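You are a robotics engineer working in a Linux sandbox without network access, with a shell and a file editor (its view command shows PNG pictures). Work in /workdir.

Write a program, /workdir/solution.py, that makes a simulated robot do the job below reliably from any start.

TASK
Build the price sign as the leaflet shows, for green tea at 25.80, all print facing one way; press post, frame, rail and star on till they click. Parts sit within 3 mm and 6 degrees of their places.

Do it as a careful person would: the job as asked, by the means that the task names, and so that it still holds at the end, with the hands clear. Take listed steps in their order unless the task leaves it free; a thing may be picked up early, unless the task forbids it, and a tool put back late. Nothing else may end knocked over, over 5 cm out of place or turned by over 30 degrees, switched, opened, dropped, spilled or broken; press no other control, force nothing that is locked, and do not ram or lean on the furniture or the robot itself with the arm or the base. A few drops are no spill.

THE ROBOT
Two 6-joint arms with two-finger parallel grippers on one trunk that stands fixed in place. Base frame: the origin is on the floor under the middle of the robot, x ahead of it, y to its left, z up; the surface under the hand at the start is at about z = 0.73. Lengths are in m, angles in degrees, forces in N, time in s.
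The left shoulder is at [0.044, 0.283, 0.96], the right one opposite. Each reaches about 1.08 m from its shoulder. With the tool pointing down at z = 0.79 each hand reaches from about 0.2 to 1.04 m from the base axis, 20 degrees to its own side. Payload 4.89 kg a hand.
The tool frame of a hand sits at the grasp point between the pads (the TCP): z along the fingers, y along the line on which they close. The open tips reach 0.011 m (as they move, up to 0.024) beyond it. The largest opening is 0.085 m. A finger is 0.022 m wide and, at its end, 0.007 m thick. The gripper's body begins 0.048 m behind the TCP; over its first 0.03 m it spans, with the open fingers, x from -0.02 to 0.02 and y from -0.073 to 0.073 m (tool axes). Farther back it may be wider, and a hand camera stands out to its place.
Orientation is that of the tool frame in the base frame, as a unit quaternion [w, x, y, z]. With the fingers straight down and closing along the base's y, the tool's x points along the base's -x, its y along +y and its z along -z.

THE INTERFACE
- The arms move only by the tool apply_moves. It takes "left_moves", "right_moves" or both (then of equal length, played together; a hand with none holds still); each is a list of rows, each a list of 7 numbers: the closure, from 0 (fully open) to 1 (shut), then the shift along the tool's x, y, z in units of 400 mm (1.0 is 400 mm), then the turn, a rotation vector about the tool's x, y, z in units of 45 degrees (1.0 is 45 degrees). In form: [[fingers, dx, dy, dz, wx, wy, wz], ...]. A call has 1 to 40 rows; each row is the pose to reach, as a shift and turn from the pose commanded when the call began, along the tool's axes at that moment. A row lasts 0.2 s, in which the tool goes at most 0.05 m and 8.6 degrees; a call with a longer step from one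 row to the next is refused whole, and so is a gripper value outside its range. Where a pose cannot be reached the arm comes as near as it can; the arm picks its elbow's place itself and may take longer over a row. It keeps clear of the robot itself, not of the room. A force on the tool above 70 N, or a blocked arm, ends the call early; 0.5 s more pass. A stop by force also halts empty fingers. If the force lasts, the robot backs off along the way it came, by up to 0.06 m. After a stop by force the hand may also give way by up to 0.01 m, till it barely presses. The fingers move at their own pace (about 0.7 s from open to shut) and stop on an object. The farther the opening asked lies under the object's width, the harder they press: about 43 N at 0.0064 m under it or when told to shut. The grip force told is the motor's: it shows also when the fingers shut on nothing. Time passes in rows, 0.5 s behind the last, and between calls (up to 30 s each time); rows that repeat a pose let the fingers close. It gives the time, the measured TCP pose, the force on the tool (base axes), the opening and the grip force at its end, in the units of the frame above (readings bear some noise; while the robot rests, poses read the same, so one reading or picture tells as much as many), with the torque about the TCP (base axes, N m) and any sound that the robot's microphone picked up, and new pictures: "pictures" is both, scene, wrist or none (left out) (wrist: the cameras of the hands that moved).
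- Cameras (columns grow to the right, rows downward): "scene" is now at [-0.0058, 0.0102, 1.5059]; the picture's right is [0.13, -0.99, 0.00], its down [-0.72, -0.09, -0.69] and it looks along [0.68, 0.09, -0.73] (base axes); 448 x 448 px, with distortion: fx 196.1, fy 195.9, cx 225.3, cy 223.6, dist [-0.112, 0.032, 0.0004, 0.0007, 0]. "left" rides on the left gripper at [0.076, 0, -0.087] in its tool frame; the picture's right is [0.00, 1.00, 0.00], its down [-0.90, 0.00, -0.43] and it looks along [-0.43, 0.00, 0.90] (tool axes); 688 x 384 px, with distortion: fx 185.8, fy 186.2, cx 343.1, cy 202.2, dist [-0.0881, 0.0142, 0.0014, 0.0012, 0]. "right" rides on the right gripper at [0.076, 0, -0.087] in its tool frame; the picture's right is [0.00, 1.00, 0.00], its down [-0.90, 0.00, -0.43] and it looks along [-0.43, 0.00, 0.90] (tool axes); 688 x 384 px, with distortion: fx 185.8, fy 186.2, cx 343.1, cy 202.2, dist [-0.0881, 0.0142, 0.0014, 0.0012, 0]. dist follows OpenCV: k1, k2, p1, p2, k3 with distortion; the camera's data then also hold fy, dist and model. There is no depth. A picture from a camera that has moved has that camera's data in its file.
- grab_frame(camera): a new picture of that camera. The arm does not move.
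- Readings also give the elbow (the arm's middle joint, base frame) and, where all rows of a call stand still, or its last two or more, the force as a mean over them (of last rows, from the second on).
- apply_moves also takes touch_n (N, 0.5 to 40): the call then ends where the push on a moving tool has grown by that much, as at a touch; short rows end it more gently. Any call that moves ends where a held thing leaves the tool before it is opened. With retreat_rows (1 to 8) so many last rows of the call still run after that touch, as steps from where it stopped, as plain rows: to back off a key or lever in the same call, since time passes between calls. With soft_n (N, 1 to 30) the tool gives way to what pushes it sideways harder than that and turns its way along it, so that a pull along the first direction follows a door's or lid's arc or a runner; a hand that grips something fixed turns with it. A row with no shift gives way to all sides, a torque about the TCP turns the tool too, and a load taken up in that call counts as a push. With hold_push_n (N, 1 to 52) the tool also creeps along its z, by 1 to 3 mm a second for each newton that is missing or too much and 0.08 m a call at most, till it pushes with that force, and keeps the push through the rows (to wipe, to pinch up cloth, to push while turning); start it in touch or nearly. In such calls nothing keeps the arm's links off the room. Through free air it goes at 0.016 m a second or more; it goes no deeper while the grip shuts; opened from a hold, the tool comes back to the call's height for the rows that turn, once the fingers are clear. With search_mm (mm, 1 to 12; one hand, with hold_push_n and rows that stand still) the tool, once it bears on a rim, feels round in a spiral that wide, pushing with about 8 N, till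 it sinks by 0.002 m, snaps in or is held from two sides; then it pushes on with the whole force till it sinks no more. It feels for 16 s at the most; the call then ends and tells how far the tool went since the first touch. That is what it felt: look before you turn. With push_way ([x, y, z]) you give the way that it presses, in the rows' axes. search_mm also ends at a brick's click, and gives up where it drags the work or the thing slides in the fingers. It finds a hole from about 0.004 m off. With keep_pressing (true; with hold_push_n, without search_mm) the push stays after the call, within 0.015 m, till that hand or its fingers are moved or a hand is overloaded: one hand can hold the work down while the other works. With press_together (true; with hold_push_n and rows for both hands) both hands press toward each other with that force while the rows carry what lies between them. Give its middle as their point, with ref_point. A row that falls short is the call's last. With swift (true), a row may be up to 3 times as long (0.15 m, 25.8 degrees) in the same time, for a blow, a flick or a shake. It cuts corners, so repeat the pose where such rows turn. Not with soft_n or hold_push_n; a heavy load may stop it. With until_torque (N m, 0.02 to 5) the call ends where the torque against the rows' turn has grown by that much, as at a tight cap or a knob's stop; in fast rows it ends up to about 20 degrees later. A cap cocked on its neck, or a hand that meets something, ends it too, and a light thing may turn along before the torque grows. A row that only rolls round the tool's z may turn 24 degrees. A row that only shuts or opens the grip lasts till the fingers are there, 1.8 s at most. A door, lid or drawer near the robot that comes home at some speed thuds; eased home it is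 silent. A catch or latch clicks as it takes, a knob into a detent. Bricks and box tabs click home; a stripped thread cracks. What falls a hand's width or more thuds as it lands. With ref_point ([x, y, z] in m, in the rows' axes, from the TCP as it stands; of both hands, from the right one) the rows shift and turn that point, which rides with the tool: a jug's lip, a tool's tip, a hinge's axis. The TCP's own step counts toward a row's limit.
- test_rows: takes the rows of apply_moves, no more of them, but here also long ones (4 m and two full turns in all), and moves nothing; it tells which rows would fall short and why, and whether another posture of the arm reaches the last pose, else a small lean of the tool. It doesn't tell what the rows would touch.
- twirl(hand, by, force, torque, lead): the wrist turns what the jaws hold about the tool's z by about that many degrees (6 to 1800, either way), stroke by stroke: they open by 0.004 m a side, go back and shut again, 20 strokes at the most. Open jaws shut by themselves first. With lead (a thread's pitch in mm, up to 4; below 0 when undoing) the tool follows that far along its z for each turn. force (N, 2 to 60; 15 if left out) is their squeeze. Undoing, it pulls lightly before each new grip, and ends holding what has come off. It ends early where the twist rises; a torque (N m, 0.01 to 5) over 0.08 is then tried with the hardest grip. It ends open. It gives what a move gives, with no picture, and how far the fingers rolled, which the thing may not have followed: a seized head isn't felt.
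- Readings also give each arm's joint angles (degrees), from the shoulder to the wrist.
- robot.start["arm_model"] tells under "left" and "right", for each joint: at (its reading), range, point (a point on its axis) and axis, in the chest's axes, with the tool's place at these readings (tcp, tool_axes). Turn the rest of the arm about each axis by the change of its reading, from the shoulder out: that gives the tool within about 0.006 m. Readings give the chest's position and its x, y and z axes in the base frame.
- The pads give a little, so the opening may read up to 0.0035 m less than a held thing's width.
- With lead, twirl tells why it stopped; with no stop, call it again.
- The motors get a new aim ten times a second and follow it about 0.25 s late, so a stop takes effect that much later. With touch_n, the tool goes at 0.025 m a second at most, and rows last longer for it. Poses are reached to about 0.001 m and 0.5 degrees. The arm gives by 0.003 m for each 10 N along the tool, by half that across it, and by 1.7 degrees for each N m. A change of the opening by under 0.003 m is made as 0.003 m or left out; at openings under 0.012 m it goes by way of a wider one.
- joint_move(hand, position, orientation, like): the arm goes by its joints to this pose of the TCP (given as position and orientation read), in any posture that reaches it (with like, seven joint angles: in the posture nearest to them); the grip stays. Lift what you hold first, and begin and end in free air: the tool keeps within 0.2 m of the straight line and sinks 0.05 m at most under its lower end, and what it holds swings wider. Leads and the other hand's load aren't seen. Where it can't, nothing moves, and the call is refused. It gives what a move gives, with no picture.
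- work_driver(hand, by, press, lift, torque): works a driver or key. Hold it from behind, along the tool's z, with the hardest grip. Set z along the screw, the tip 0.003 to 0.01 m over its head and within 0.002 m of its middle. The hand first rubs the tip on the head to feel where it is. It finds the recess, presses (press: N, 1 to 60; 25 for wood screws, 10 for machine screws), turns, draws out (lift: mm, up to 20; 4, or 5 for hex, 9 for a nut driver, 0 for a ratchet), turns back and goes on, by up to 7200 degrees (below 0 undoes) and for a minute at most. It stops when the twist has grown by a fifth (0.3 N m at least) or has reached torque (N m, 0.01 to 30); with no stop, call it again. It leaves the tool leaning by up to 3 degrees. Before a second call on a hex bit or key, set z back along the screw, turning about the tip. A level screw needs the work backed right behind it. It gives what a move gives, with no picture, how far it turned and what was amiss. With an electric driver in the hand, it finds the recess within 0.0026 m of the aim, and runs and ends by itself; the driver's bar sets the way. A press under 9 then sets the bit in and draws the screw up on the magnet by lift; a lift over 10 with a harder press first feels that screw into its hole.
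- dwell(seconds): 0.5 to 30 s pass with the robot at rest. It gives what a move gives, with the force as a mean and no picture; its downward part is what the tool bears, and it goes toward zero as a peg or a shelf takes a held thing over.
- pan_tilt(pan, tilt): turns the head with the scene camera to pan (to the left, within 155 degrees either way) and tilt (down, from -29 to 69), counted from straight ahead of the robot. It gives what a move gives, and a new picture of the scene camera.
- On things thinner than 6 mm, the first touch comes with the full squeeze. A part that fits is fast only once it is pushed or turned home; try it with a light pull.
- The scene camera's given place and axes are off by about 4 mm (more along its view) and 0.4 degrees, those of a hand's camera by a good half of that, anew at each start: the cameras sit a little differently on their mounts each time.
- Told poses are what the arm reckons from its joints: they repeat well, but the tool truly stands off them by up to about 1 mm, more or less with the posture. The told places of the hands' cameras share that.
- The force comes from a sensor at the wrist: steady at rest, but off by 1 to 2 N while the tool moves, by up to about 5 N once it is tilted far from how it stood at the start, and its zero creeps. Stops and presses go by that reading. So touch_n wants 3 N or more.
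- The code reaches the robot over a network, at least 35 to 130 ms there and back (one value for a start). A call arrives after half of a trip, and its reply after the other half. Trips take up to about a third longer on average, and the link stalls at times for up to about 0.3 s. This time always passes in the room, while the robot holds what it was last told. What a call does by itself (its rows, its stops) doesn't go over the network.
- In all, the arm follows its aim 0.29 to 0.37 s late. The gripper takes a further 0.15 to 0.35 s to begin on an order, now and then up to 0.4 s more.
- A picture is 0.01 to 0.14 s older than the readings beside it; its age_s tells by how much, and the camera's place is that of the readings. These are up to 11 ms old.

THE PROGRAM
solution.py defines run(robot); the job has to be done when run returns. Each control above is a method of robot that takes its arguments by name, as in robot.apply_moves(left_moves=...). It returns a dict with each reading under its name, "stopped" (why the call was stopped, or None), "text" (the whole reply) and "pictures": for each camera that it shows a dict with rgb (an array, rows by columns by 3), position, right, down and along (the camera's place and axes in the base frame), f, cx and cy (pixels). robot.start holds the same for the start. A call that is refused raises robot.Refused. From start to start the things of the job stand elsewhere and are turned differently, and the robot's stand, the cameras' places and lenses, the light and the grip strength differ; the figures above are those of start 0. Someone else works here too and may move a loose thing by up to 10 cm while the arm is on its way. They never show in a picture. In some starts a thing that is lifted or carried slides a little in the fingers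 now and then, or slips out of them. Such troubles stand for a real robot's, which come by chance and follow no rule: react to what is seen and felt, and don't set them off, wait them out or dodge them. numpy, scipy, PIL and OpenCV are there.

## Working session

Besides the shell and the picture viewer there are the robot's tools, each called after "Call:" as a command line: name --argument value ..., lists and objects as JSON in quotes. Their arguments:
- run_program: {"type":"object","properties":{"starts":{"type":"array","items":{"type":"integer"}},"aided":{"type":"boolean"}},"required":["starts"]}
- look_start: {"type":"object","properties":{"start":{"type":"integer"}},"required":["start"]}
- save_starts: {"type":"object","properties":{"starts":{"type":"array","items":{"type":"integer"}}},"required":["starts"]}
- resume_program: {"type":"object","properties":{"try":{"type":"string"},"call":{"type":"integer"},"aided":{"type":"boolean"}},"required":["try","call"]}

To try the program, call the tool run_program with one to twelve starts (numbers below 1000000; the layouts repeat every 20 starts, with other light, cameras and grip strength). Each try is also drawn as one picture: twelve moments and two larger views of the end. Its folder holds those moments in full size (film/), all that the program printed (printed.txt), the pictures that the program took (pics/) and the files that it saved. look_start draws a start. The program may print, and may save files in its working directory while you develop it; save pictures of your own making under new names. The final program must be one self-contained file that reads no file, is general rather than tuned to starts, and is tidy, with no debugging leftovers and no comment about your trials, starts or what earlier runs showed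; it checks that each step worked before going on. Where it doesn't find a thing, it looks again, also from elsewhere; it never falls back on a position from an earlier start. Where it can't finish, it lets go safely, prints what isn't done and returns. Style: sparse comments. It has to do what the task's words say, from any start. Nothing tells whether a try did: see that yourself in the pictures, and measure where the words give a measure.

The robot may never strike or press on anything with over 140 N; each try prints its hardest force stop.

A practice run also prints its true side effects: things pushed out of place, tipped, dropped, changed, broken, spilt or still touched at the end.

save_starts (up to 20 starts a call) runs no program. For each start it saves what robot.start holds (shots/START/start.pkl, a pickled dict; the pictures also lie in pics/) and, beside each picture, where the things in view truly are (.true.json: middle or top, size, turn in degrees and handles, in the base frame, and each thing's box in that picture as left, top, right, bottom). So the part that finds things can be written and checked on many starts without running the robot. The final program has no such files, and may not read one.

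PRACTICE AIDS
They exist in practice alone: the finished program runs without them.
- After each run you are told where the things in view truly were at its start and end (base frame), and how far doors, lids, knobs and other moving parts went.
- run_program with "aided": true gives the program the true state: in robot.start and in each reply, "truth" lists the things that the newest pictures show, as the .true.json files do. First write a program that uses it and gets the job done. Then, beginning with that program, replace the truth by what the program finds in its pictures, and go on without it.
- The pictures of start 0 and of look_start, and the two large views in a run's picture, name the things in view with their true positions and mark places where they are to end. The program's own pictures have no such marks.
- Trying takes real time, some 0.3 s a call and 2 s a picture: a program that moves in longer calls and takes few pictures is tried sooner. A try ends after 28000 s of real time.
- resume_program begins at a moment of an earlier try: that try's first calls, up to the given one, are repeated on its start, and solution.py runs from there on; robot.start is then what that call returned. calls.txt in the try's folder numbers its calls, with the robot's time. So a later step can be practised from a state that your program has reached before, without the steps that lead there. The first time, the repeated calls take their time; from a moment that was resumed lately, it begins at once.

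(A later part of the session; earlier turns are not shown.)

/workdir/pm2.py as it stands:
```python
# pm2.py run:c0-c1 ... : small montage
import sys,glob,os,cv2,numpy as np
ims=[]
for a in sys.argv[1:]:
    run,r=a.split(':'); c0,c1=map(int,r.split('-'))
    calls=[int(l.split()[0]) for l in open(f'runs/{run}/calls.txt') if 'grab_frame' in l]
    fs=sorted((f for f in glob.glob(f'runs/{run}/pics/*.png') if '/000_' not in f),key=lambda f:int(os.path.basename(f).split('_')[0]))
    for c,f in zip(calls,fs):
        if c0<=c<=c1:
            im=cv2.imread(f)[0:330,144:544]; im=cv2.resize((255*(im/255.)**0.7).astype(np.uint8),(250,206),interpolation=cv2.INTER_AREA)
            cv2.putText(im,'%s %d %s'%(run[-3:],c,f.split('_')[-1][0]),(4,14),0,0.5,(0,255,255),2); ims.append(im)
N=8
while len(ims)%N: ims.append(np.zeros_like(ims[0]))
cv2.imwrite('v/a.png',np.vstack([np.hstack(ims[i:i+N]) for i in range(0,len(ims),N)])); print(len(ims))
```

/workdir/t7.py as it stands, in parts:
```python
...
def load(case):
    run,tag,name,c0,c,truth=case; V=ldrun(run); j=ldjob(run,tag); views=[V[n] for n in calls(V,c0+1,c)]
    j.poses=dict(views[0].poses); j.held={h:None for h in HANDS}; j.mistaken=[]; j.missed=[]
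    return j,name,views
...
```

```bash
cd /workdir && sed -n 1,260p src/c_vision.py
```

```text
# ---------------------------------------------------------------- pictures

ENDLESS = 9.0
AT_EDGES = {"metal": "mirror", "white": "pale", "yellow": "ochre"}


def ramp(x, low, high):
    return np.clip((x - low) / (high - low), 0, 1)


def likeness(rgb, colour):
    """How much each pixel looks like the named colour, from 0 to 1."""
    r, g, b = (rgb[..., k] + 3.0 for k in range(3))
    if colour == "red":
        return ramp(g / r, 0.68, 0.5) * ramp((g - b) / r, 0.22, 0.14)
    if colour == "orange":
        return ramp(g / r - 0.06 * ramp(r, 130, 180), 0.74, 0.64) * ramp((g - b) / r, 0.12, 0.2)
    if colour == "pink":
        return ramp(g / r, 0.48, 0.58) * ramp(g / r, 0.86, 0.78) * ramp((g - b) / r, 0.17, 0.11)
    if colour == "yellow":
        return ramp(g / r, 0.66, 0.76) * ramp(g / r, 1.3, 1.15) * ramp(b / g, 0.66, 0.56)
    if colour == "ochre":
        return np.maximum(likeness(rgb, "yellow"), ramp(g / r, 0.5, 0.58) * ramp(b / g, 0.42, 0.3))
    if colour == "wood":
        return ramp(g / r, 0.68, 0.75) * ramp(g / r, 1.0, 0.93) * ramp(b / g, 0.5, 0.6) * ramp(b / g, 0.88, 0.81)
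    if colour == "green":
        return ramp(g / r, 1.36, 1.55)
    if colour == "table":
        return ramp(g / r, 1.06, 1.13) * ramp(g / r, 1.65, 1.5) * ramp(g / b, 1.05, 1.13)
    if colour == "metal":
        return ramp(g / r, 0.84, 0.91) * ramp(g / r, 1.22, 1.11) * ramp(b / g, 0.62, 0.72)
    if colour == "mirror":
        return ramp(g / r, 0.8, 0.9)
    if colour == "pale":
        return ramp(g / r, 0.72, 0.84) * ramp(g / r, 1.2, 1.1) * ramp(b / g, 0.62, 0.73) * ramp(g, 25, 45)
    if colour == "ivory":
        return likeness(rgb, "pale") * ramp(g, 62, 82) * ramp(b / g - 0.08 * ramp(g, 110, 170), 0.91, 0.88)
    grey = ramp(g / r, 0.8, 0.88) * ramp(g / r, 1.17, 1.09) * ramp(b / g, 0.78, 0.86)
    if colour == "black":
        return np.maximum(grey * ramp(g, 180, 135), ramp(np.maximum(r, g), 45, 32))
    return grey * ramp(g, *{"white": (35, 60), "paper": (70, 120), "bright": (135, 175)}[colour])


def table_tint(rgb):
    """Gains that give the table top its usual colour and brightness, if enough of it shows."""
    small = cv2.resize(rgb.astype(np.float32), None, fx=0.125, fy=0.125, interpolation=cv2.INTER_AREA)
    top = small[likeness(small, "table") > 0.5]
    if len(top) < 0.06 * small[..., 0].size:
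        return None
    return np.array([76.0, 95.0, 75.0]) / np.median(top, axis=0)


class View:
    """A picture with its camera's pose, and the boxes of the hands that hide parts of it."""

    def __init__(self, picture, T, hand=None, tool=None, hidden=None, gains=1.0):
        self.rgb = cv2.GaussianBlur((picture["rgb"] * gains).astype(np.float32), (0, 0), 0.6)
        self.f = np.array([picture["f"], picture["fy"]])
        self.centre = np.array([picture["cx"], picture["cy"]])
        self.dist = np.array(picture["dist"], float)
        self.T, self.hand, self.tool, self.hidden = T, hand, tool, hidden or Boxes()
        self.size = np.array(self.rgb.shape[1::-1])

    def pixels(self, points):
        """Pixels of points given in the camera's frame."""
        z = np.maximum(points[..., 2], 0.005)
        x, y = points[..., 0] / z, points[..., 1] / z
        k1, k2, p1, p2, k3 = self.dist.tolist()
        rr = np.minimum(x * x + y * y, 100)
        d = 1 + rr * (k1 + rr * (k2 + rr * k3))
        return np.stack([x * d + 2 * p1 * x * y + p2 * (rr + 2 * x * x),
                         y * d + p1 * (rr + 2 * y * y) + 2 * p2 * x * y], -1) * self.f + self.centre

    def project(self, points):
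        return self.pixels(apply(inv(self.T), points))

    def within(self, uv, margin=2):
        return np.all((uv > margin) & (uv < self.size - 1 - margin), axis=-1)

    def cover(self, boxes, blind):
        """For each pixel the height of the tallest box that it shows; the hands and the blind boxes count as endless."""
        heights = np.zeros(self.rgb.shape[:2], np.float32)
        blind = Boxes.join([self.hidden, blind])
        tops = np.r_[boxes.c[:, 2] + (np.abs(boxes.R[:, 2]) * boxes.h).sum(1), np.full(len(blind.c), ENDLESS)]
        boxes = Boxes.join([boxes, blind]).at(inv(self.T))
        for k in np.argsort(tops):
            box = boxes.pick([k])
            points = box.skin(max(0.03, box.h.max() / 3))
            points = points[points[:, 2] > 0.3 * np.linalg.norm(points[:, :2], axis=1)]
            if len(points) > 2 and box.distance(np.zeros((1, 3)))[0] > 0.005:
                cv2.fillConvexPoly(heights, cv2.convexHull(self.pixels(points).round().astype(np.int32)), float(tops[k]))
        return heights


def sample(image, uv):
    flat = np.clip(uv.reshape(-1, 2), -10, 5000).astype(np.float32)
    n = len(flat)
    flat = np.concatenate([flat, np.zeros((-n % 256 or 256, 2), np.float32)]).reshape(-1, 256, 2)
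    out = cv2.remap(image, flat, None, cv2.INTER_LINEAR, borderMode=cv2.BORDER_REPLICATE)
    return out.reshape(-1, *image.shape[2:])[:n].reshape(*uv.shape[:-1], *image.shape[2:])


class Edges:
    """A shape's edge points that one view shows, each with the picture's edges found across it."""

    def __init__(self, view, shape, C, others, reach):
        eye = inv(C)[:3, 3]
        towards = unit(eye - shape.p)
        f1, f2 = (shape.n1 * towards).sum(1), (shape.n2 * towards).sum(1)
        uv = view.pixels(apply(C, shape.p))
        i = np.flatnonzero((np.maximum(f1, f2) > 0.02) & view.within(uv, 4))
        proud = shape.p[i] + 0.0003 * (shape.n1[i] + shape.n2[i])
        blockers = Boxes.join([shape.boxes, Boxes.join([others, view.hidden]).at(inv(C) @ inv(view.T))])
        seen = blockers.hits(eye, proud) > 1
        i, proud = i[seen], proud[seen]
        along = view.pixels(apply(C, shape.p[i] + 0.001 * shape.t[i])) - uv[i]
        scale = np.linalg.norm(along, axis=1)
        along = unit(along)
        n = along[:, ::-1] * [1, -1]
        n *= np.where(((view.pixels(apply(C, proud)) - uv[i]) * n).sum(1) < 0, -1, 1)[:, None]
        self.index, self.p, self.uv, self.n, self.view = i, shape.p[i], uv[i], n, view
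        self.crosswise = np.abs(shape.t[i, np.ptp(shape.p, axis=0).argmax()]) < 0.7
        depth = np.linalg.norm(eye - self.p, axis=1)
        beyond = self.p + unit(np.cross(shape.t[i], towards[i])) * (depth * 2 / view.f[0])[:, None] * np.sign(
            (np.cross(shape.t[i], towards[i]) * (shape.n1[i] + shape.n2[i])).sum(1))[:, None]
        self.outline = (np.minimum(f1, f2)[i] < 0.02) & np.isinf(shape.boxes.hits(eye, beyond))
        self.weight = np.where(self.outline, 1.0, 0.5) * np.clip(scale / 0.35, 0.1, 1)
        self.trust = np.minimum(depth / 0.17, 1) ** 2
        if len(i):
            self._search(shape.tint[i], along, reach)

    def _search(self, tint, along, reach):
        steps = np.arange(-reach - 2.5, reach + 2.6, 0.5)
        line = self.uv[:, None] + steps[None, :, None] * self.n[:, None]
        rgb = sum(sample(self.view.rgb, line + k * along[:, None]) for k in (-1, 0, 1)) / 3
        like = np.zeros(line.shape[:2])
        for colour in set(tint):
            like[tint == colour] = likeness(rgb[tint == colour], AT_EDGES.get(colour, colour))
        slope = np.linalg.norm(rgb[:, 5:-3] - rgb[:, 3:-5], axis=2)
        inner, outer = like[:, 1:-9], like[:, 9:-1]
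        a, b, c = slope[:, :-2], slope[:, 1:-1], slope[:, 2:]
        self.offset = steps[5:-5] + 0.25 * np.clip((a - c) / np.minimum(a - 2 * b + c, -1e-6), -1, 1)
        unlike = 1 - np.select([tint == "metal", tint == "white"], [0.15, 0.3], 0.7)[:, None] * outer
        fits = np.where(self.outline[:, None], inner * unlike, 0.5 * (inner + outer))
        self.strength = ((b >= a) & (b > c)) * ramp(b, 3, 16) * fits

    def residuals(self, C):
        return ((self.view.pixels(apply(C, self.p)) - self.uv) * self.n).sum(1)

    def match(self, now, sigma):
        """For each point the likeliest edge's offset and its weight."""
        w = self.strength * np.exp(-0.5 * ((self.offset - now[:, None]) / sigma) ** 2)
        k = w.argmax(1)
        rows = np.arange(len(k))
        return self.offset[rows, k], w[rows, k]

    def quality(self, C, ends):
        """The share of the outline that the picture bears out, if asked with its ends counted apart.
        It is nan if little of the outline shows."""
        base = self.outline * self.weight
        if base.sum() < 4:
            return np.nan
        w = self.match(self.residuals(C), 0.9)[1]
        whole = (base * w).sum() / base.sum()
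        base = base * self.crosswise * ends
        return min(whole, 1.3 * ((base * w).sum() + 2 * whole) / (base.sum() + 2))


def adjust(items, spread, others=None, reach=8.0, start=None, ends=True):
    """Fits parameters with this prior spread. Items: (view, shape, parameters -> shape's pose in the camera).
    Gives the parameters and each item's quality."""
    spread = np.array(spread, float)
    x = np.zeros(len(spread)) if start is None else start
    for sigmas in (np.geomspace(reach / 1.5, 1.5, 6), (1.5, 1.2, 1.0, 0.8, 0.7, 0.7)):
        sets = []
        for view, shape, f in items:
            rest = [s.boxes.at(v.T @ g(x)) for v, s, g in items if v is view and s is not shape]
            sets.append((Edges(view, shape, f(x), Boxes.join(rest + [others or Boxes()]), np.ceil(2 * sigmas[0])), f))
        shown = [(e, f) for e, f in sets if len(e.p)]
        if not shown:
            break
        J = np.concatenate([np.stack([(e.residuals(f(x + d)) - e.residuals(f(x))) / 1e-5
                                      for d in 1e-5 * np.eye(len(x))], 1) for e, f in shown])
        base = np.concatenate([e.trust * e.weight / max(e.weight.sum() / 40, 1) for e, _ in shown])
        for sigma in sigmas:
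            now = [e.residuals(f(x)) for e, f in shown]
            goal, w = (np.concatenate(a) for a in zip(*(e.match(r, sigma) for (e, _), r in zip(shown, now))))
            W = base * w / (1.5 * sigma) ** 2
            H = J.T @ (J * W[:, None]) + np.diag(spread ** -2.0)
            x = x + np.linalg.solve(H, J.T @ (W * (goal - np.concatenate(now))) - x / spread ** 2)
    return x, np.array([e.quality(f(x), ends) for e, f in sets])


def leeway(*spread):
    """A spread in mm and degrees as one in m and radians."""
    return np.r_[np.array(spread[:3]) * MM, np.radians(spread[3:])]


def mean(qualities):
    shown = qualities[~np.isnan(qualities)]
    return shown.mean() if len(shown) else 0.0


def better_half(qualities):
    shown = np.sort(qualities[~np.isnan(qualities)])
    return mean(shown[len(shown) // 2:])


def fit(shape, T, views, spread, others=None, reach=8.0, ends=True):
    """Moves a shape from about T to where the views show it. The spread is in base axes."""
    pivot = pose(apply(T, shape.p.mean(0)))
    rest = inv(pivot) @ T
    x, quality = adjust([(v, shape, lambda x, C=inv(v.T) @ pivot: C @ twist(x) @ rest) for v in views],
                        spread, others, reach, ends=ends)
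    return pivot @ twist(x) @ rest, quality


def spaced(points, n):
    """Picks n points that lie far apart."""
    chosen = [int(np.linalg.norm(points - points.mean(0), axis=1).argmin())]
    gap = np.full(len(points), np.inf)
    for _ in range(min(n, len(points)) - 1):
        gap = np.minimum(gap, np.linalg.norm(points - points[chosen[-1]], axis=1))
        chosen.append(int(gap.argmax()))
    return points[chosen]


def probes(thing, stance):
    """Points that have each of a thing's colours, and points round it that have not: (colour, points, weight)."""
    out = []
    solid = thing.solid.at(stance)
    for colour, weight in thing.colours.items():
        own = thing.shape.boxes.pick(thing.shape.colours == colour) if len(thing.colours) > 1 else thing.solid
        own = own.at(stance)
        inside = Boxes(own.c, np.maximum(own.h - 0.004, 1e-4), own.R).skin(0.005)
        rest = thing.shape.boxes.pick(thing.shape.colours != colour).at(stance)
        if len(thing.colours) > 1 and len(rest.c):
            inside = inside[rest.distance(inside + [0, 0, 0.012]) > 0.004]
        around = own.grown(0.014).skin(0.008)
        column = around[:, None] + np.arange(-0.16, 0.16, 0.008)[:, None] * [0, 0, 1]
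        free = (solid if len(thing.colours) == 1 else own).distance(column.reshape(-1, 3))
        around = around[(free.reshape(len(around), -1).min(1) > 0.011) & (around[:, 2] > 0)]
        out += [(colour, spaced(p, 30), w) for p, w in ((inside, weight), (around, -0.7 * weight)) if len(p)]
    return out


class Survey:
    """Colours in the space over a patch of the table, as several views agree on them."""

    STEP = 0.004

    def __init__(self, views, area, table, scenery):
        self.views, self.table, self.scenery = views, table, scenery
        self.x, self.y = (np.arange(a - 0.16, b + 0.16, self.STEP) for a, b in area)
        self.maps, self.levels = {}, {}

    def masks(self, colour):
        """For each view the colour's likeness, and the height under which known things may hide it."""
```

```bash
cd /workdir && sed -n 1,324p src/f_bench.py
```

```text
# ---------------------------------------------------------------- finding the things

GLYPHS = {"0": "00000ff03ff83efc3c7c3c3c3c3c3c3c3c3c3c3c3c3c3c3c3c3c3c3c3c7c3e7c3ffc1ff807e00000",
          "2": "03c01ff03ff83ffc7c7c7c7c7c7c387c007c00f800f001e003c007800f001f003f003ffc3ffc3ffc",
          "3": "03c01ff83ffc3f7c3e3c003c007c01fc01f801f8007c003c3c3c3c3c3c7c3e7c1ff80ff000000000",
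          "5": "1ff83ffc3ffc3e003c003e003ff03ff83efc1c7c003c003c003c3c3c3c3c3e3c3ffc1ff80ff00000",
          "6": "00000ff01ff83ef83c7c3c383c003c003fe03ff83ffc3cfc3c7c3c3c3c3c3c3c3e7c1ff81ff003c0",
          "8": "00000ff81ff83f7c3e3c3c3c3c7c1efc1ff81ff83f7c3e3c3c3c3c3c3c3c3c7c3efc1ff80ff00000",
          "9": "01801ff03ff83ef83c7c7c7c7c7c7c7c7e7c3ffc3ffc0ffc007c007c3c7c3c783ff83ff00fe00000"}
SEEN, FOUND = 0.3, 0.45
RAIL_OVER = mm(z=15.7) @ turn("x", 180)


def digit_scores(view, T):
    """How well the front of a tile at T matches each digit."""
    x, z = np.meshgrid((np.arange(48) - 23.5) * 0.75, 34.5 - (np.arange(50) - 24.5))
    rgb = sample(view.rgb, view.project(apply(T, np.stack([x, np.full_like(x, -3), z], -1) * MM))) + 3
    ink = ramp(rgb[..., 1] / rgb[..., 0], 0.85, 0.2).astype(np.float32)
    scores = []
    for code in GLYPHS.values():
        bits = np.unpackbits(np.frombuffer(bytes.fromhex(code), np.uint8)).reshape(20, 16)
        glyph = cv2.GaussianBlur(np.kron(bits, np.ones((2, 2))).astype(np.float32), (0, 0), 1.0)
        scores.append(cv2.matchTemplate(ink, glyph, cv2.TM_CCOEFF_NORMED).max())
    return np.array(scores)


def print_match(name, T, view, others):
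    """Above 0 if a picture shows the print on the front of a part at T, below 0 if it shows none, else 0."""
    points, printed = FRONTS[name]
    points, eye = apply(T, points), view.T[:3, 3]
    uv = view.project(points)
    seen = view.within(uv) & (Boxes.join([others, view.hidden]).hits(eye, points) > 1)
    if unit(points.mean(0) - eye) @ T[:3, 1] < 0.35 or min(seen[printed].mean(), seen[~printed].mean()) < 0.35:
        return 0.0
    tone, printed, if_inverted = np.log(sample(view.rgb, uv[seen]) + 10), printed[seen], printed[::-1][seen]
    tone -= np.median(tone[~printed], axis=0)
    contrast = -tone.mean(1) if name == "yuan" else tone[:, 0] - tone[:, 1] if name in PRICE else np.ptp(tone, axis=1)
    ink = ramp(contrast, 0.22, 0.5)
    return ink[printed].mean() - 1.5 * np.average(ink[~printed], weights=1 + 3 * if_inverted[~printed]) - 0.12


def arrow_contrast(views, T, others):
    """How much brighter the place of the foot's arrow is than the plate opposite."""
    points = apply(T, np.array([(0, -42, 8.6), (0, 42, 8.6)]) * MM)
    total = 0.0
    for v in views:
        uv = v.project(points)
        if v.within(uv).all() and (Boxes.join([others, v.hidden]).hits(v.T[:3, 3], points) > 1).all():
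            total -= np.diff(sample(v.rgb, uv).mean(1))[0]
    return total


def tab_side(T, views, others):
    """The rail's pose T, or the same upside down if its tab would be in the table or where no red shows."""

    def missing(T):
        tab = THINGS["rail"].solid.pick([1]).grown(-0.002).at(T).skin(0.002)
        total = len(views) * (tab[:, 2].min() < TABLE - 0.004)
        for v in views:
            uv = v.project(tab)
            seen = v.within(uv) & (Boxes.join([others, v.hidden]).hits(v.T[:3, 3], tab) > 1)
            total += np.mean(seen * (1 - likeness(sample(v.rgb, uv), "red")))
        return total

    return T @ RAIL_OVER if missing(T) > missing(T @ RAIL_OVER) + 0.15 else T


def channel_shows(T, view):
    """Whether a picture from right above the rail at T shows the stripes of its channel instead of its even top."""
    across = np.arange(-8, 9)
    x, y = np.meshgrid(np.r_[-120:-24:4, 28:121:4], across, indexing="ij")
    points = apply(T, np.stack([x, y, np.full(x.shape, 15.7)], -1) * MM)
    uv = view.project(points)
    free = view.hidden.grown(0.005).hits(view.T[:3, 3], points.reshape(-1, 3)).reshape(x.shape) > 1
    seen = (view.within(uv) & free).all(1)
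    if seen.sum() < 5:
        return False
    tone = np.log(sample(view.rgb, uv[seen]).sum(-1) + 10)
    tone = np.median(tone - np.median(tone, axis=1, keepdims=True), axis=0)
    return np.ptp(tone - np.polyval(np.polyfit(across, tone, 1), across)) > 0.075


def under_edge(points):
    """The poses in which the white tile, standing on an end or a side, would have these points on its top."""
    x, y = np.linalg.eigh(np.cov(points[:, :2].T))[1][:, 1]
    top = pose(points.mean(0)) @ turn("z", np.degrees(np.arctan2(y, x)))
    return top @ mm(z=-60), top @ mm(30, 0, -17.5) @ turn("y", -90)


class Bench(Rig):
    """Finds the things on the table and keeps track of them."""

    def measure_table(self):
        x, y = np.arange(0.1, 1.3, 0.005), np.arange(-0.9, 1.0, 0.005)
        points = np.stack(np.meshgrid(x, y, [TABLE], indexing="ij"), -1)[:, :, 0]
        scene = self.look("scene")
        top = likeness(sample(scene.rgb, scene.project(points)), "table") > 0.5
        top = cv2.morphologyEx(top.astype(np.uint8), cv2.MORPH_OPEN, np.ones((5, 5)))
        rows, columns = np.flatnonzero(top.sum(1) > 50), np.flatnonzero(top.sum(0) > 30)
        if not len(rows) or not len(columns):
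            raise Trouble("the table is not in view")
        self.area = np.array([x[rows[[0, -1]]], y[columns[[0, -1]]]])
        near, far, right, left = self.area.ravel() / MM
        self.room = Boxes.spans([(near - 10, far, right, left, 600, TABLE / MM), (far + 10, far + 300, -900, 900, 0, 2000),
                                 (0, far, left + 10, left + 300, 0, 2000), (near, far, right - 90, right - 400, 0, 1100)])

    def overview(self, again=0):
        """Pictures of the whole table from both hands."""
        near, middle = self.area[0, 0], self.area[1].mean()
        views = []
        for hand in HANDS:
            s = SIDE[hand]
            for x, y, z, yaw, pitch in ((0.13, 0.22, 1.06, 0, 42), (0.33, 0.3, 1.14, 0, 18), (0.4, 0.22, 1.14, -80, 15)):
                for back in np.arange(0, 0.2, 0.02):
                    eye = (near + x - back, middle + s * (y - 0.08 * again), z)
                    T = aimed(eye, 0, s * (yaw + 25 * again), pitch)
                    if self.arms[hand].solve(T) is not None:
                        views += self.glance(hand, T)
                        break
            self.park(hand)
        return views

    def reaches(self, hand, T):
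        try:
            if T is not None:
                self.travel(hand, T)
        except Dropped:
            raise
        except Trouble:
            return False
        return T is not None

    def glance(self, hand, T):
        """A list of the one picture taken from T; empty if the hand cannot get there."""
        return [self.look(hand)] if self.reaches(hand, T) else []

    def search(self, name, views, area=None, hints=(), thing=None, stances=None, skip=(), loose=False, least=FOUND):
        """Looks for a thing in these pictures: at the hinted poses, in its stances and, if it is loose, in any
        attitude. Gives its pose, or None."""
        thing, skip = thing or THINGS[name], [name, *skip]
        scenery = [(THINGS[n], T) for n, T in self.poses.items() if n not in skip and not self.holder(n)]
        survey = Survey(views, self.area if area is None else area, self.area, scenery)
        guesses = survey.candidates(thing, stances or thing.stances, thing.headings, 6)
        if loose and name not in ("foot", "post"):
            for colour in [*thing.colours] + ["bright", "ivory"] * (name == "yuan"):
                guesses += survey.tumbled(thing, colour, 6)
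        if loose and name == "yuan":
            hints = [*hints, *(T for blob in survey.blobs("bright", 0.04) for T in under_edge(blob))]
        centre = lambda T: apply(T, thing.skin.mean(0))
        backing = lambda T: [score for score, G in guesses if np.linalg.norm(centre(G) - centre(T)) < 0.035]
        guesses = [(max(backing(T) + [0.45]), T) for T in hints] + guesses
        known, found = self.standing(skip), []
        spread = leeway(5, 5, 4, 6, 6, 6) if loose else leeway(8, 8, 3, 2, 2, 5)
        for score, T in guesses:
            T, quality = fit(thing.shape, T, views, spread, known)
            wrong = sum(n == name and np.linalg.norm(centre(T) - place) < 0.015 for n, place in self.mistaken)
            found.append((0.6 * score + better_half(quality), wrong, T))
        self.scores = np.round([f[0] for f in found], 2)  # dev
        found = [(score - 0.2 * wrong, T) for score, wrong, T in found if score > least]
        if not found:
            return None
        T = max(found, key=lambda f: f[0])[1]
        if name == "foot" and arrow_contrast(views, T, Boxes.join([known, thing.solid.pick([1]).at(T)])) < 0:
            T = T @ turn("z", 180)
        return T

    def survey(self):
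        for hand in HANDS:
            self.park(hand)
        self.measure_table()
        names = ["leaflet", "frame", "full rack", "card rack", "rail", "foot", "card", "star", "star rack", "post",
                 "frame rest"]
        views = []
        for again in range(3):
            views += self.overview(again)
            for name in names:
                hints = [self.poses["card rack"] @ mm(0, 25, 8)] if name == "card" and "card rack" in self.poses else []
                T = None if name in self.poses else self.search(name, views, hints=hints)
                if T is not None:
                    self.poses[name] = T
            if len(self.poses) == len(names):
                return
        missing = [name for name in names if name not in self.poses and name not in ("leaflet", "star rack", "frame rest")]
        if missing:
            raise Trouble("not found on the table: " + ", ".join(missing))

    def middle(self, name):
        return apply(self.poses[name], THINGS[name].skin.mean(0))

    def refit(self, name, views, spread=leeway(5, 5, 3, 2, 2, 4), start=None, ends=True):
        """Sharpens a thing's pose. Gives how well the pictures bear it out, or 0 if one from outside the hand
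        that holds it does not."""
        thing, others = THINGS[name], self.standing([name], True)
        T, quality = fit(thing.shape, self.poses[name] if start is None else start, views, spread, others, 10.0, ends)
        level = thing.at_rest(T)
        if level is not None:
            level, steady = fit(thing.shape, level, views, leeway(3, 3, 0.3, 0.2, 0.2, 3), others, 6.0, ends)
            if mean(steady) > mean(quality) - 0.06:
                T, quality = level, steady
        if mean(quality) < SEEN or any(q < 0.6 * SEEN and v.hand != self.holder(name) for q, v in zip(quality, views)):
            return 0.0
        self.poses[name] = T
        return mean(quality)

    def calibrate(self, hand):
        """Finds how the camera sits on its hand, from pictures of the foot taken all round."""
        s, centre = SIDE[hand], self.middle("foot")
        views = []
        for yaws, pitch in (((-90, -70), 55), ((-150, -130), 30), ((0, -20), 45), ((80, 60, 40), 25)):
            views += self.glance(hand, self.vantage(hand, centre, 0.2, s * np.array(yaws), pitch))
        foot, shape = self.poses["foot"], THINGS["foot"].shape
        items = [(v, shape, lambda x, v=v: inv(v.tool @ MOUNT @ twist(x[6:])) @ foot @ twist(x[:6])) for v in views]
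        x, quality = adjust(items, np.r_[leeway(5, 5, 0.05, 0.02, 0.02, 3), leeway(2, 2, 3, 0.25, 0.25, 0.25)],
                            self.standing(["foot"], True), 12.0)
        if len(views) < 3 or not np.all(quality > SEEN):
            return False
        self.mount[hand], self.poses["foot"] = MOUNT @ twist(x[6:]), foot @ twist(x[:6])
        if arrow_contrast(views, self.poses["foot"], THINGS["foot"].solid.pick([1]).at(foot)) < 0:
            self.poses["foot"] = self.poses["foot"] @ turn("z", 180)
        return True

    def read_tiles(self, again):
        """Tells the tiles in their rack apart by their print."""
        rack = self.poses["full rack"]
        hand, yaw = self.nearest_hand("full rack"), heading(rack) + 90
        views = []
        for x in (-70, 70):
            target = apply(rack @ mm(x, 30, 80), (0, 0, 0))
            views += self.glance(hand, self.vantage(hand, target, 0.2, (yaw, yaw + 15, yaw - 15), 50 - 6 * again))
        if not views or not self.refit("full rack", views):
            return False
        rack = self.poses["full rack"]
        unread = [slot for slot in RACK_SLOTS if slot[3] is None]
        scores = np.array([np.max([digit_scores(v, rack @ mm(*slot[:3])) for v in views], axis=0) for slot in unread])
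        slots, digits = linear_sum_assignment(-scores)
        if scores[slots, digits].min() < 0.6:
            return False
        self.slots = {list(GLYPHS)[d]: unread[s] for s, d in zip(slots, digits)}
        self.slots.update({slot[3]: slot for slot in RACK_SLOTS if slot[3]})
        self.place_rack(self.poses.pop("full rack"))
        return True

    def place_rack(self, T):
        self.poses["tile rack"] = T
        self.poses.update({mark: T @ mm(*slot[:3]) for mark, slot in self.slots.items()})

    def nearest_hand(self, name):
        return "left" if self.middle(name)[1] > 0 else "right"

    def look_round(self, points, distance, count, skip=(), again=0):
        """Pictures of these points from several sides, chosen so that none of them stays hidden."""
        others, options = self.standing(skip), []
        free = [hand for hand in HANDS if not self.held[hand]]
        for hand in free:
            self.fingers(hand, OPEN)
            clearance = self.gauge(hand)
            for yaw in np.arange(0, 360, 20) + 7 * again:
                for pitch, farther in ((18, 0), (35, 0), (48, 0), (62, 0), (18, 0.09), (40, 0.09)):
                    T = aimed(points.mean(0), distance + farther, yaw, pitch)
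                    if clearance(T) > 0.018:
                        cost = abs(pitch - (35, 50, 20)[again % 3]) / 250 + farther + 0.1 * self.strain(hand, T)
                        options.append((others.hits((T @ MOUNT)[:3, 3], points) > 1, cost, yaw, hand, T))
        chosen, wanted = [], np.ones(len(points))
        while options and len(chosen) < count:
            seen, _, yaw, hand, T = max(options, key=lambda o: np.average(o[0], weights=wanted) - o[1])
            chosen.append((hand, self.arms[hand].solve(T)[5], T))
            wanted[seen] *= 0.4
            options = [o for o in options if abs(wrap(o[2] - yaw)) > 55]
        views = []
        for hand, _, T in sorted(chosen, key=lambda c: c[:2]):
            if OTHER[hand] in free:
                self.park(OTHER[hand])
            views += self.glance(hand, T)
        return views

    def look_about(self, centre, skip, again):
        """Pictures of the table round a point."""
        patch = Boxes([(*centre[:2], TABLE + 0.015)], [(0.1, 0.1, 1e-4)]).skin(0.02)
        return self.look_round(patch, 0.3, 4, skip, again)

    def read_print(self, name, views):
        """Turns a part's pose the way round in which its print shows, or else the way that is not ruled out."""
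        poses, others = [self.poses[name] @ F for F in THINGS[name].flips], self.standing([name])
        scores = np.array([max((print_match(name, T, v, others) for v in views), key=abs, default=0) for T in poses])
        second, best = np.sort(scores)[-2:]
        if best > 0.12 and best > second + 0.2:
            self.unread.discard(name)
        self.poses[name] = poses[scores.argmax()]

    def find_rack(self, name, views):
        """Finds a part's rack anew, and takes along what stands in it."""
        rack = RACKS[name]
        before = self.poses[rack]
        tiles = rack == "tile rack"
        thing, riders = (tile_rack(self.slots.values()), self.slots) if tiles else (None, [name])
        T = self.search(rack, views, before[:2, 3:] + [-0.15, 0.15], [before], thing, skip=riders)
        if T is not None:
            self.poses[rack] = T
            if tiles:
                self.place_rack(T)
            self.home[name] = T @ inv(before) @ self.home[name]

    def find_again(self, name, again, seats):
        """Finds a thing that is not where it was: moved, alone or with its rack, or dropped, perhaps into a seat."""
        last, centre, views = self.poses[name], self.middle(name), []
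        self.home.setdefault(name, last)
        for sweep, least in enumerate((0.8, 0.7, FOUND)):
            views += self.look_about(centre, [name], again + sweep) if sweep < 2 else self.overview(again % 3)
            if RACKS.get(name) in self.poses and np.linalg.norm((self.middle(RACKS[name]) - centre)[:2]) < 0.22:
                self.find_rack(name, views)
            hints = [self.home[name], last, *seats]
            T = self.search(name, views, centre[:2, None] + [-0.18, 0.18] if sweep < 2 else None, hints,
                            loose=name != "full rack", least=least)
            if T is not None:
                known = [T @ F for F in THINGS[name].flips for hint in hints if close(T @ F, hint, 0.012, 12)]
                self.poses[name] = known[0] if known else T
                if not known or name in self.stray:
                    self.stray.add(name)
                    self.unread |= {name} & set(FRONTS)
                    self.slots.pop(name, None)
                return
        raise Trouble(f"the {name} is lost")
```

```bash
cd /workdir && cat > t34.py <<'P'
import sys,glob,os,json,numpy as np,cv2
import solution as S
run='037_start123'
calls=[int(l.split()[0]) for l in open(f'runs/{run}/calls.txt') if 'grab_frame' in l]
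fs=sorted((f for f in glob.glob(f'runs/{run}/pics/*.png') if '/000_' not in f),key=lambda f:int(os.path.basename(f).split('_')[0]))
m=dict(zip(calls,fs))
for c in (352,355,362,363): print(c,m[c],json.load(open(m[c][:-3]+'json')))
cv2.imwrite('v/a.png',np.vstack([np.hstack([cv2.imread(m[c]) for c in r]) for r in ((352,355),(362,363))]))
P
python3 t34.py; ls shots | tr '\n' ' '
```

```text
352 runs/037_start123/pics/394_left.png {'position': [0.4322, 0.381, 0.9202], 'right': [-0.0933, 0.9957, -0.0016], 'down': [0.7854, 0.0747, 0.6146], 'along': [0.612, 0.056, -0.7889], 'f': 185.8, 'cx': 343.1, 'cy': 202.2, 'fy': 186.2, 'dist': [-0.0881, 0.0142, 0.0014, 0.0012, 0], 'model': 'radial', 'age_s': 0.04}
355 runs/037_start123/pics/397_left.png {'position': [0.5858, 0.3185, 0.8938], 'right': [-0.9941, -0.1079, -0.0028], 'down': [-0.0984, 0.8956, 0.4338], 'along': [-0.0443, 0.4315, -0.901], 'f': 185.8, 'cx': 343.1, 'cy': 202.2, 'fy': 186.2, 'dist': [-0.0881, 0.0142, 0.0014, 0.0012, 0], 'model': 'radial', 'age_s': 0.031}
362 runs/037_start123/pics/405_left.png {'position': [0.3476, 0.1038, 1.0832], 'right': [0.0174, 0.9998, 0.0071], 'down': [0.9039, -0.0188, 0.4273], 'along': [0.4274, -0.001, -0.9041], 'f': 185.8, 'cx': 343.1, 'cy': 202.2, 'fy': 186.2, 'dist': [-0.0881, 0.0142, 0.0014, 0.0012, 0], 'model': 'radial', 'age_s': 0.023}
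363 runs/037_start123/pics/406_right.png {'position': [0.4157, -0.111, 1.0937], 'right': [-0.9998, 0.0207, -0.0047], 'down': [0.0063, 0.5019, 0.8649], 'along': [0.0204, 0.8647, -0.502], 'f': 185.8, 'cx': 343.1, 'cy': 202.2, 'fy': 186.2, 'dist': [-0.0881, 0.0142, 0.0014, 0.0012, 0], 'model': 'radial', 'age_s': 0.025}
0 1 10 103 11 12 13 14 15 16 17 18 19 2 20 21 22 23 24 25 26 27 28 29 3 30 31 32 33 34 35 36 37 38 39 4 5 6 7 8 9 
```

View /workdir/v/a.png

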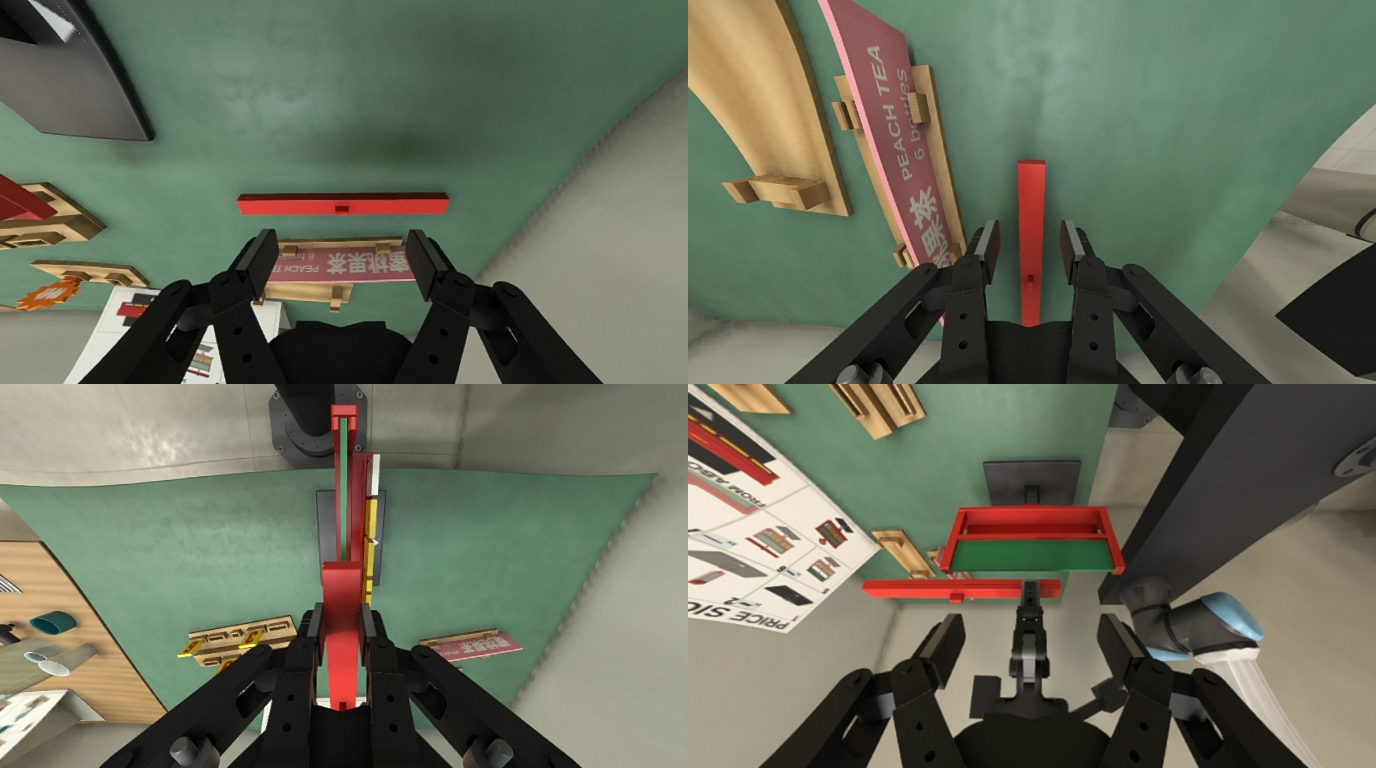

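```bash
cd /workdir && python3 pm2.py 037_start126:30-104 037_start126:370-400 037_start125:55-90; cat dev.py | head -70
```

```text
48
import glob,pickle,json,time,sys
src=''.join(open(f).read() for f in sorted(glob.glob('/workdir/'+__import__('os').environ.get('SRC','src')+'/[a-y]_*.py')))
exec(compile(src,'src','exec'),globals())
np.set_printoptions(precision=4,suppress=True,linewidth=170)
def lean(T): return np.degrees(np.arccos(np.clip(T[2, 2], -1, 1)))
def q2T(p,q): return pose(p,Rotation.from_quat([q[1],q[2],q[3],q[0]]).as_matrix())
def picT(p):
    u,_,vt=np.linalg.svd(np.array([p['right'],p['down'],p['along']]).T); return pose(p['position'],u@vt)
def ldv(f,hand='left',corr=np.eye(4)):
    d=pickle.load(open(f,'rb')); p=d['pic']; l=d['last']
    tool=q2T(l[hand+'_position'],l[hand+'_orientation'])
    hid=hand_boxes(l[hand+'_width']).at(tool) if 'hand_boxes' in globals() else None
    v=View(p,picT(p)@corr,hand,tool,hid); v.raw=p['rgb']; v.truth=d['truth']; return v
def draw(v,things,sc=3,crop=None,gam=0.7,boxes=None,pad=15,sets=None):
    im=cv2.resize((255*(getattr(v,'raw',v.rgb)/255.)**gam).astype(np.uint8),None,fx=sc,fy=sc,interpolation=cv2.INTER_CUBIC)
    al=[]
    for s,T in things:
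        e=Edges(v,s,inv(v.T)@T,Boxes(),2); al.append(e.uv)
        _,w=e.match(np.zeros(len(e.p)),0.7) if len(e.p) else (0,[])
        for uv,o,ww in zip(e.uv,e.outline,w):
            cv2.circle(im,tuple(np.round(((uv+.5)*sc-.5)*8).astype(int)),8,((0,255,255) if o else (255,255,0)) if ww>0.25 else (0,0,255),-1,cv2.LINE_AA,3)
    if boxes is not None:
        for c,h,R in zip(boxes.c,boxes.h,boxes.R):
            for k in range(3):
                t,a,b=np.roll(np.eye(3),-k,axis=0)
                for n in (a+b,a-b,b-a,-a-b):
                    P=c+(h*(n+np.linspace(-1,1,12)[:,None]*t))@R.T
                    P=P[apply(inv(v.T),P)[:,2]>0.01]
                    if len(P)>1: cv2.polylines(im,[np.clip((v.project(P)+.5)*sc-.5,-9000,9000).astype(np.int32)],False,(255,0,255),1)
    if crop=='auto':
        a=np.concatenate(al)
        crop=[*np.maximum(a.min(0)-pad,0),*(a.max(0)+pad)] if len(a) else None
    if crop is not None: im=im[int(crop[1]*sc):int(crop[3]*sc),int(crop[0]*sc):int(crop[2]*sc)]
    return im
def sheet(ims,name='a',W=1600):
    rows=[[]]
    for i in ims:
        i=i[:,:W]
        if sum(j.shape[1]+4 for j in rows[-1])+i.shape[1]>W and rows[-1]: rows.append([])
        rows[-1].append(i)
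    out=[]
    for r in rows:
        H=max(i.shape[0] for i in r)+4; a=np.hstack([cv2.copyMakeBorder(i,0,H-i.shape[0],0,4,0) for i in r]); out.append(a)
    W=max(a.shape[1] for a in out)
    cv2.imwrite(f'/workdir/v/{name}.png',np.vstack([cv2.copyMakeBorder(a,0,0,0,W-a.shape[1],0) for a in out])[:,:,::-1])
def edge_report(shape,items,minn=6):
    # per straight edge: best shift along its two normals, in mm
    keys={}
    for v,C in items:
        e=Edges(v,shape,C,Boxes(),3)
        if not len(e.p): continue
        g,w=e.match(np.zeros(len(e.p)),1.2)
        for j,i in enumerate(e.index):
            p=shape.p[i]; t=shape.t[i]; k=(tuple(np.round((p-t*(p@t))*1000,1)+0.),tuple(np.round(t,2)+0.))
            J=[((v.pixels(apply(C,p+1e-3*n))-e.uv[j])@e.n[j]) for n in (shape.n1[i],shape.n2[i])]
            keys.setdefault(k,[shape.n1[i],shape.n2[i],[]])[2].append((*J,g[j],w[j]))
    for k,(n1,n2,r) in sorted(keys.items(),key=lambda a:(a[0][1],a[0][0])):
        r=np.array(r); w=r[:,3]
        if w.sum()<minn: continue
        H=r[:,:2].T@(r[:,:2]*w[:,None])+np.eye(2)*0.3; d=np.linalg.solve(H,r[:,:2].T@(w*r[:,2])); sd=np.sqrt(np.diag(np.linalg.inv(H)))*0.6
        print('xyz'[int(np.argmax(np.abs(k[1])))],np.array(k[0]),'->',np.round(np.array(k[0])+d[0]*n1+d[1]*n2,1),'sd',np.round(np.abs(sd[0]*n1+sd[1]*n2),1),'n',int(w.sum()),'/',len(w))
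def rect(v,T,ax,val,ur,vr,res=0.25,gam=0.7,tick=10,flip=False):
    # plane of T's frame: ax = 'xz' etc, the third coordinate = val (mm)
    a=np.arange(ur[0],ur[1],res); b=np.arange(vr[1],vr[0],-res)
    P=np.full((len(b),len(a),3),float(val)); P[...,'xyz'.index(ax[0])]=a[None]; P[...,'xyz'.index(ax[1])]=b[:,None]
    m=v.project(apply(T,P*MM)).astype(np.float32)
    im=cv2.remap((255*(getattr(v,'raw',v.rgb)/255.)**gam).astype(np.uint8),m[...,0],m[...,1],cv2.INTER_CUBIC)
    if tick:
        for u in np.arange(np.ceil(ur[0]/tick)*tick,ur[1],tick):
            x=int(round((u-ur[0])/res))
```

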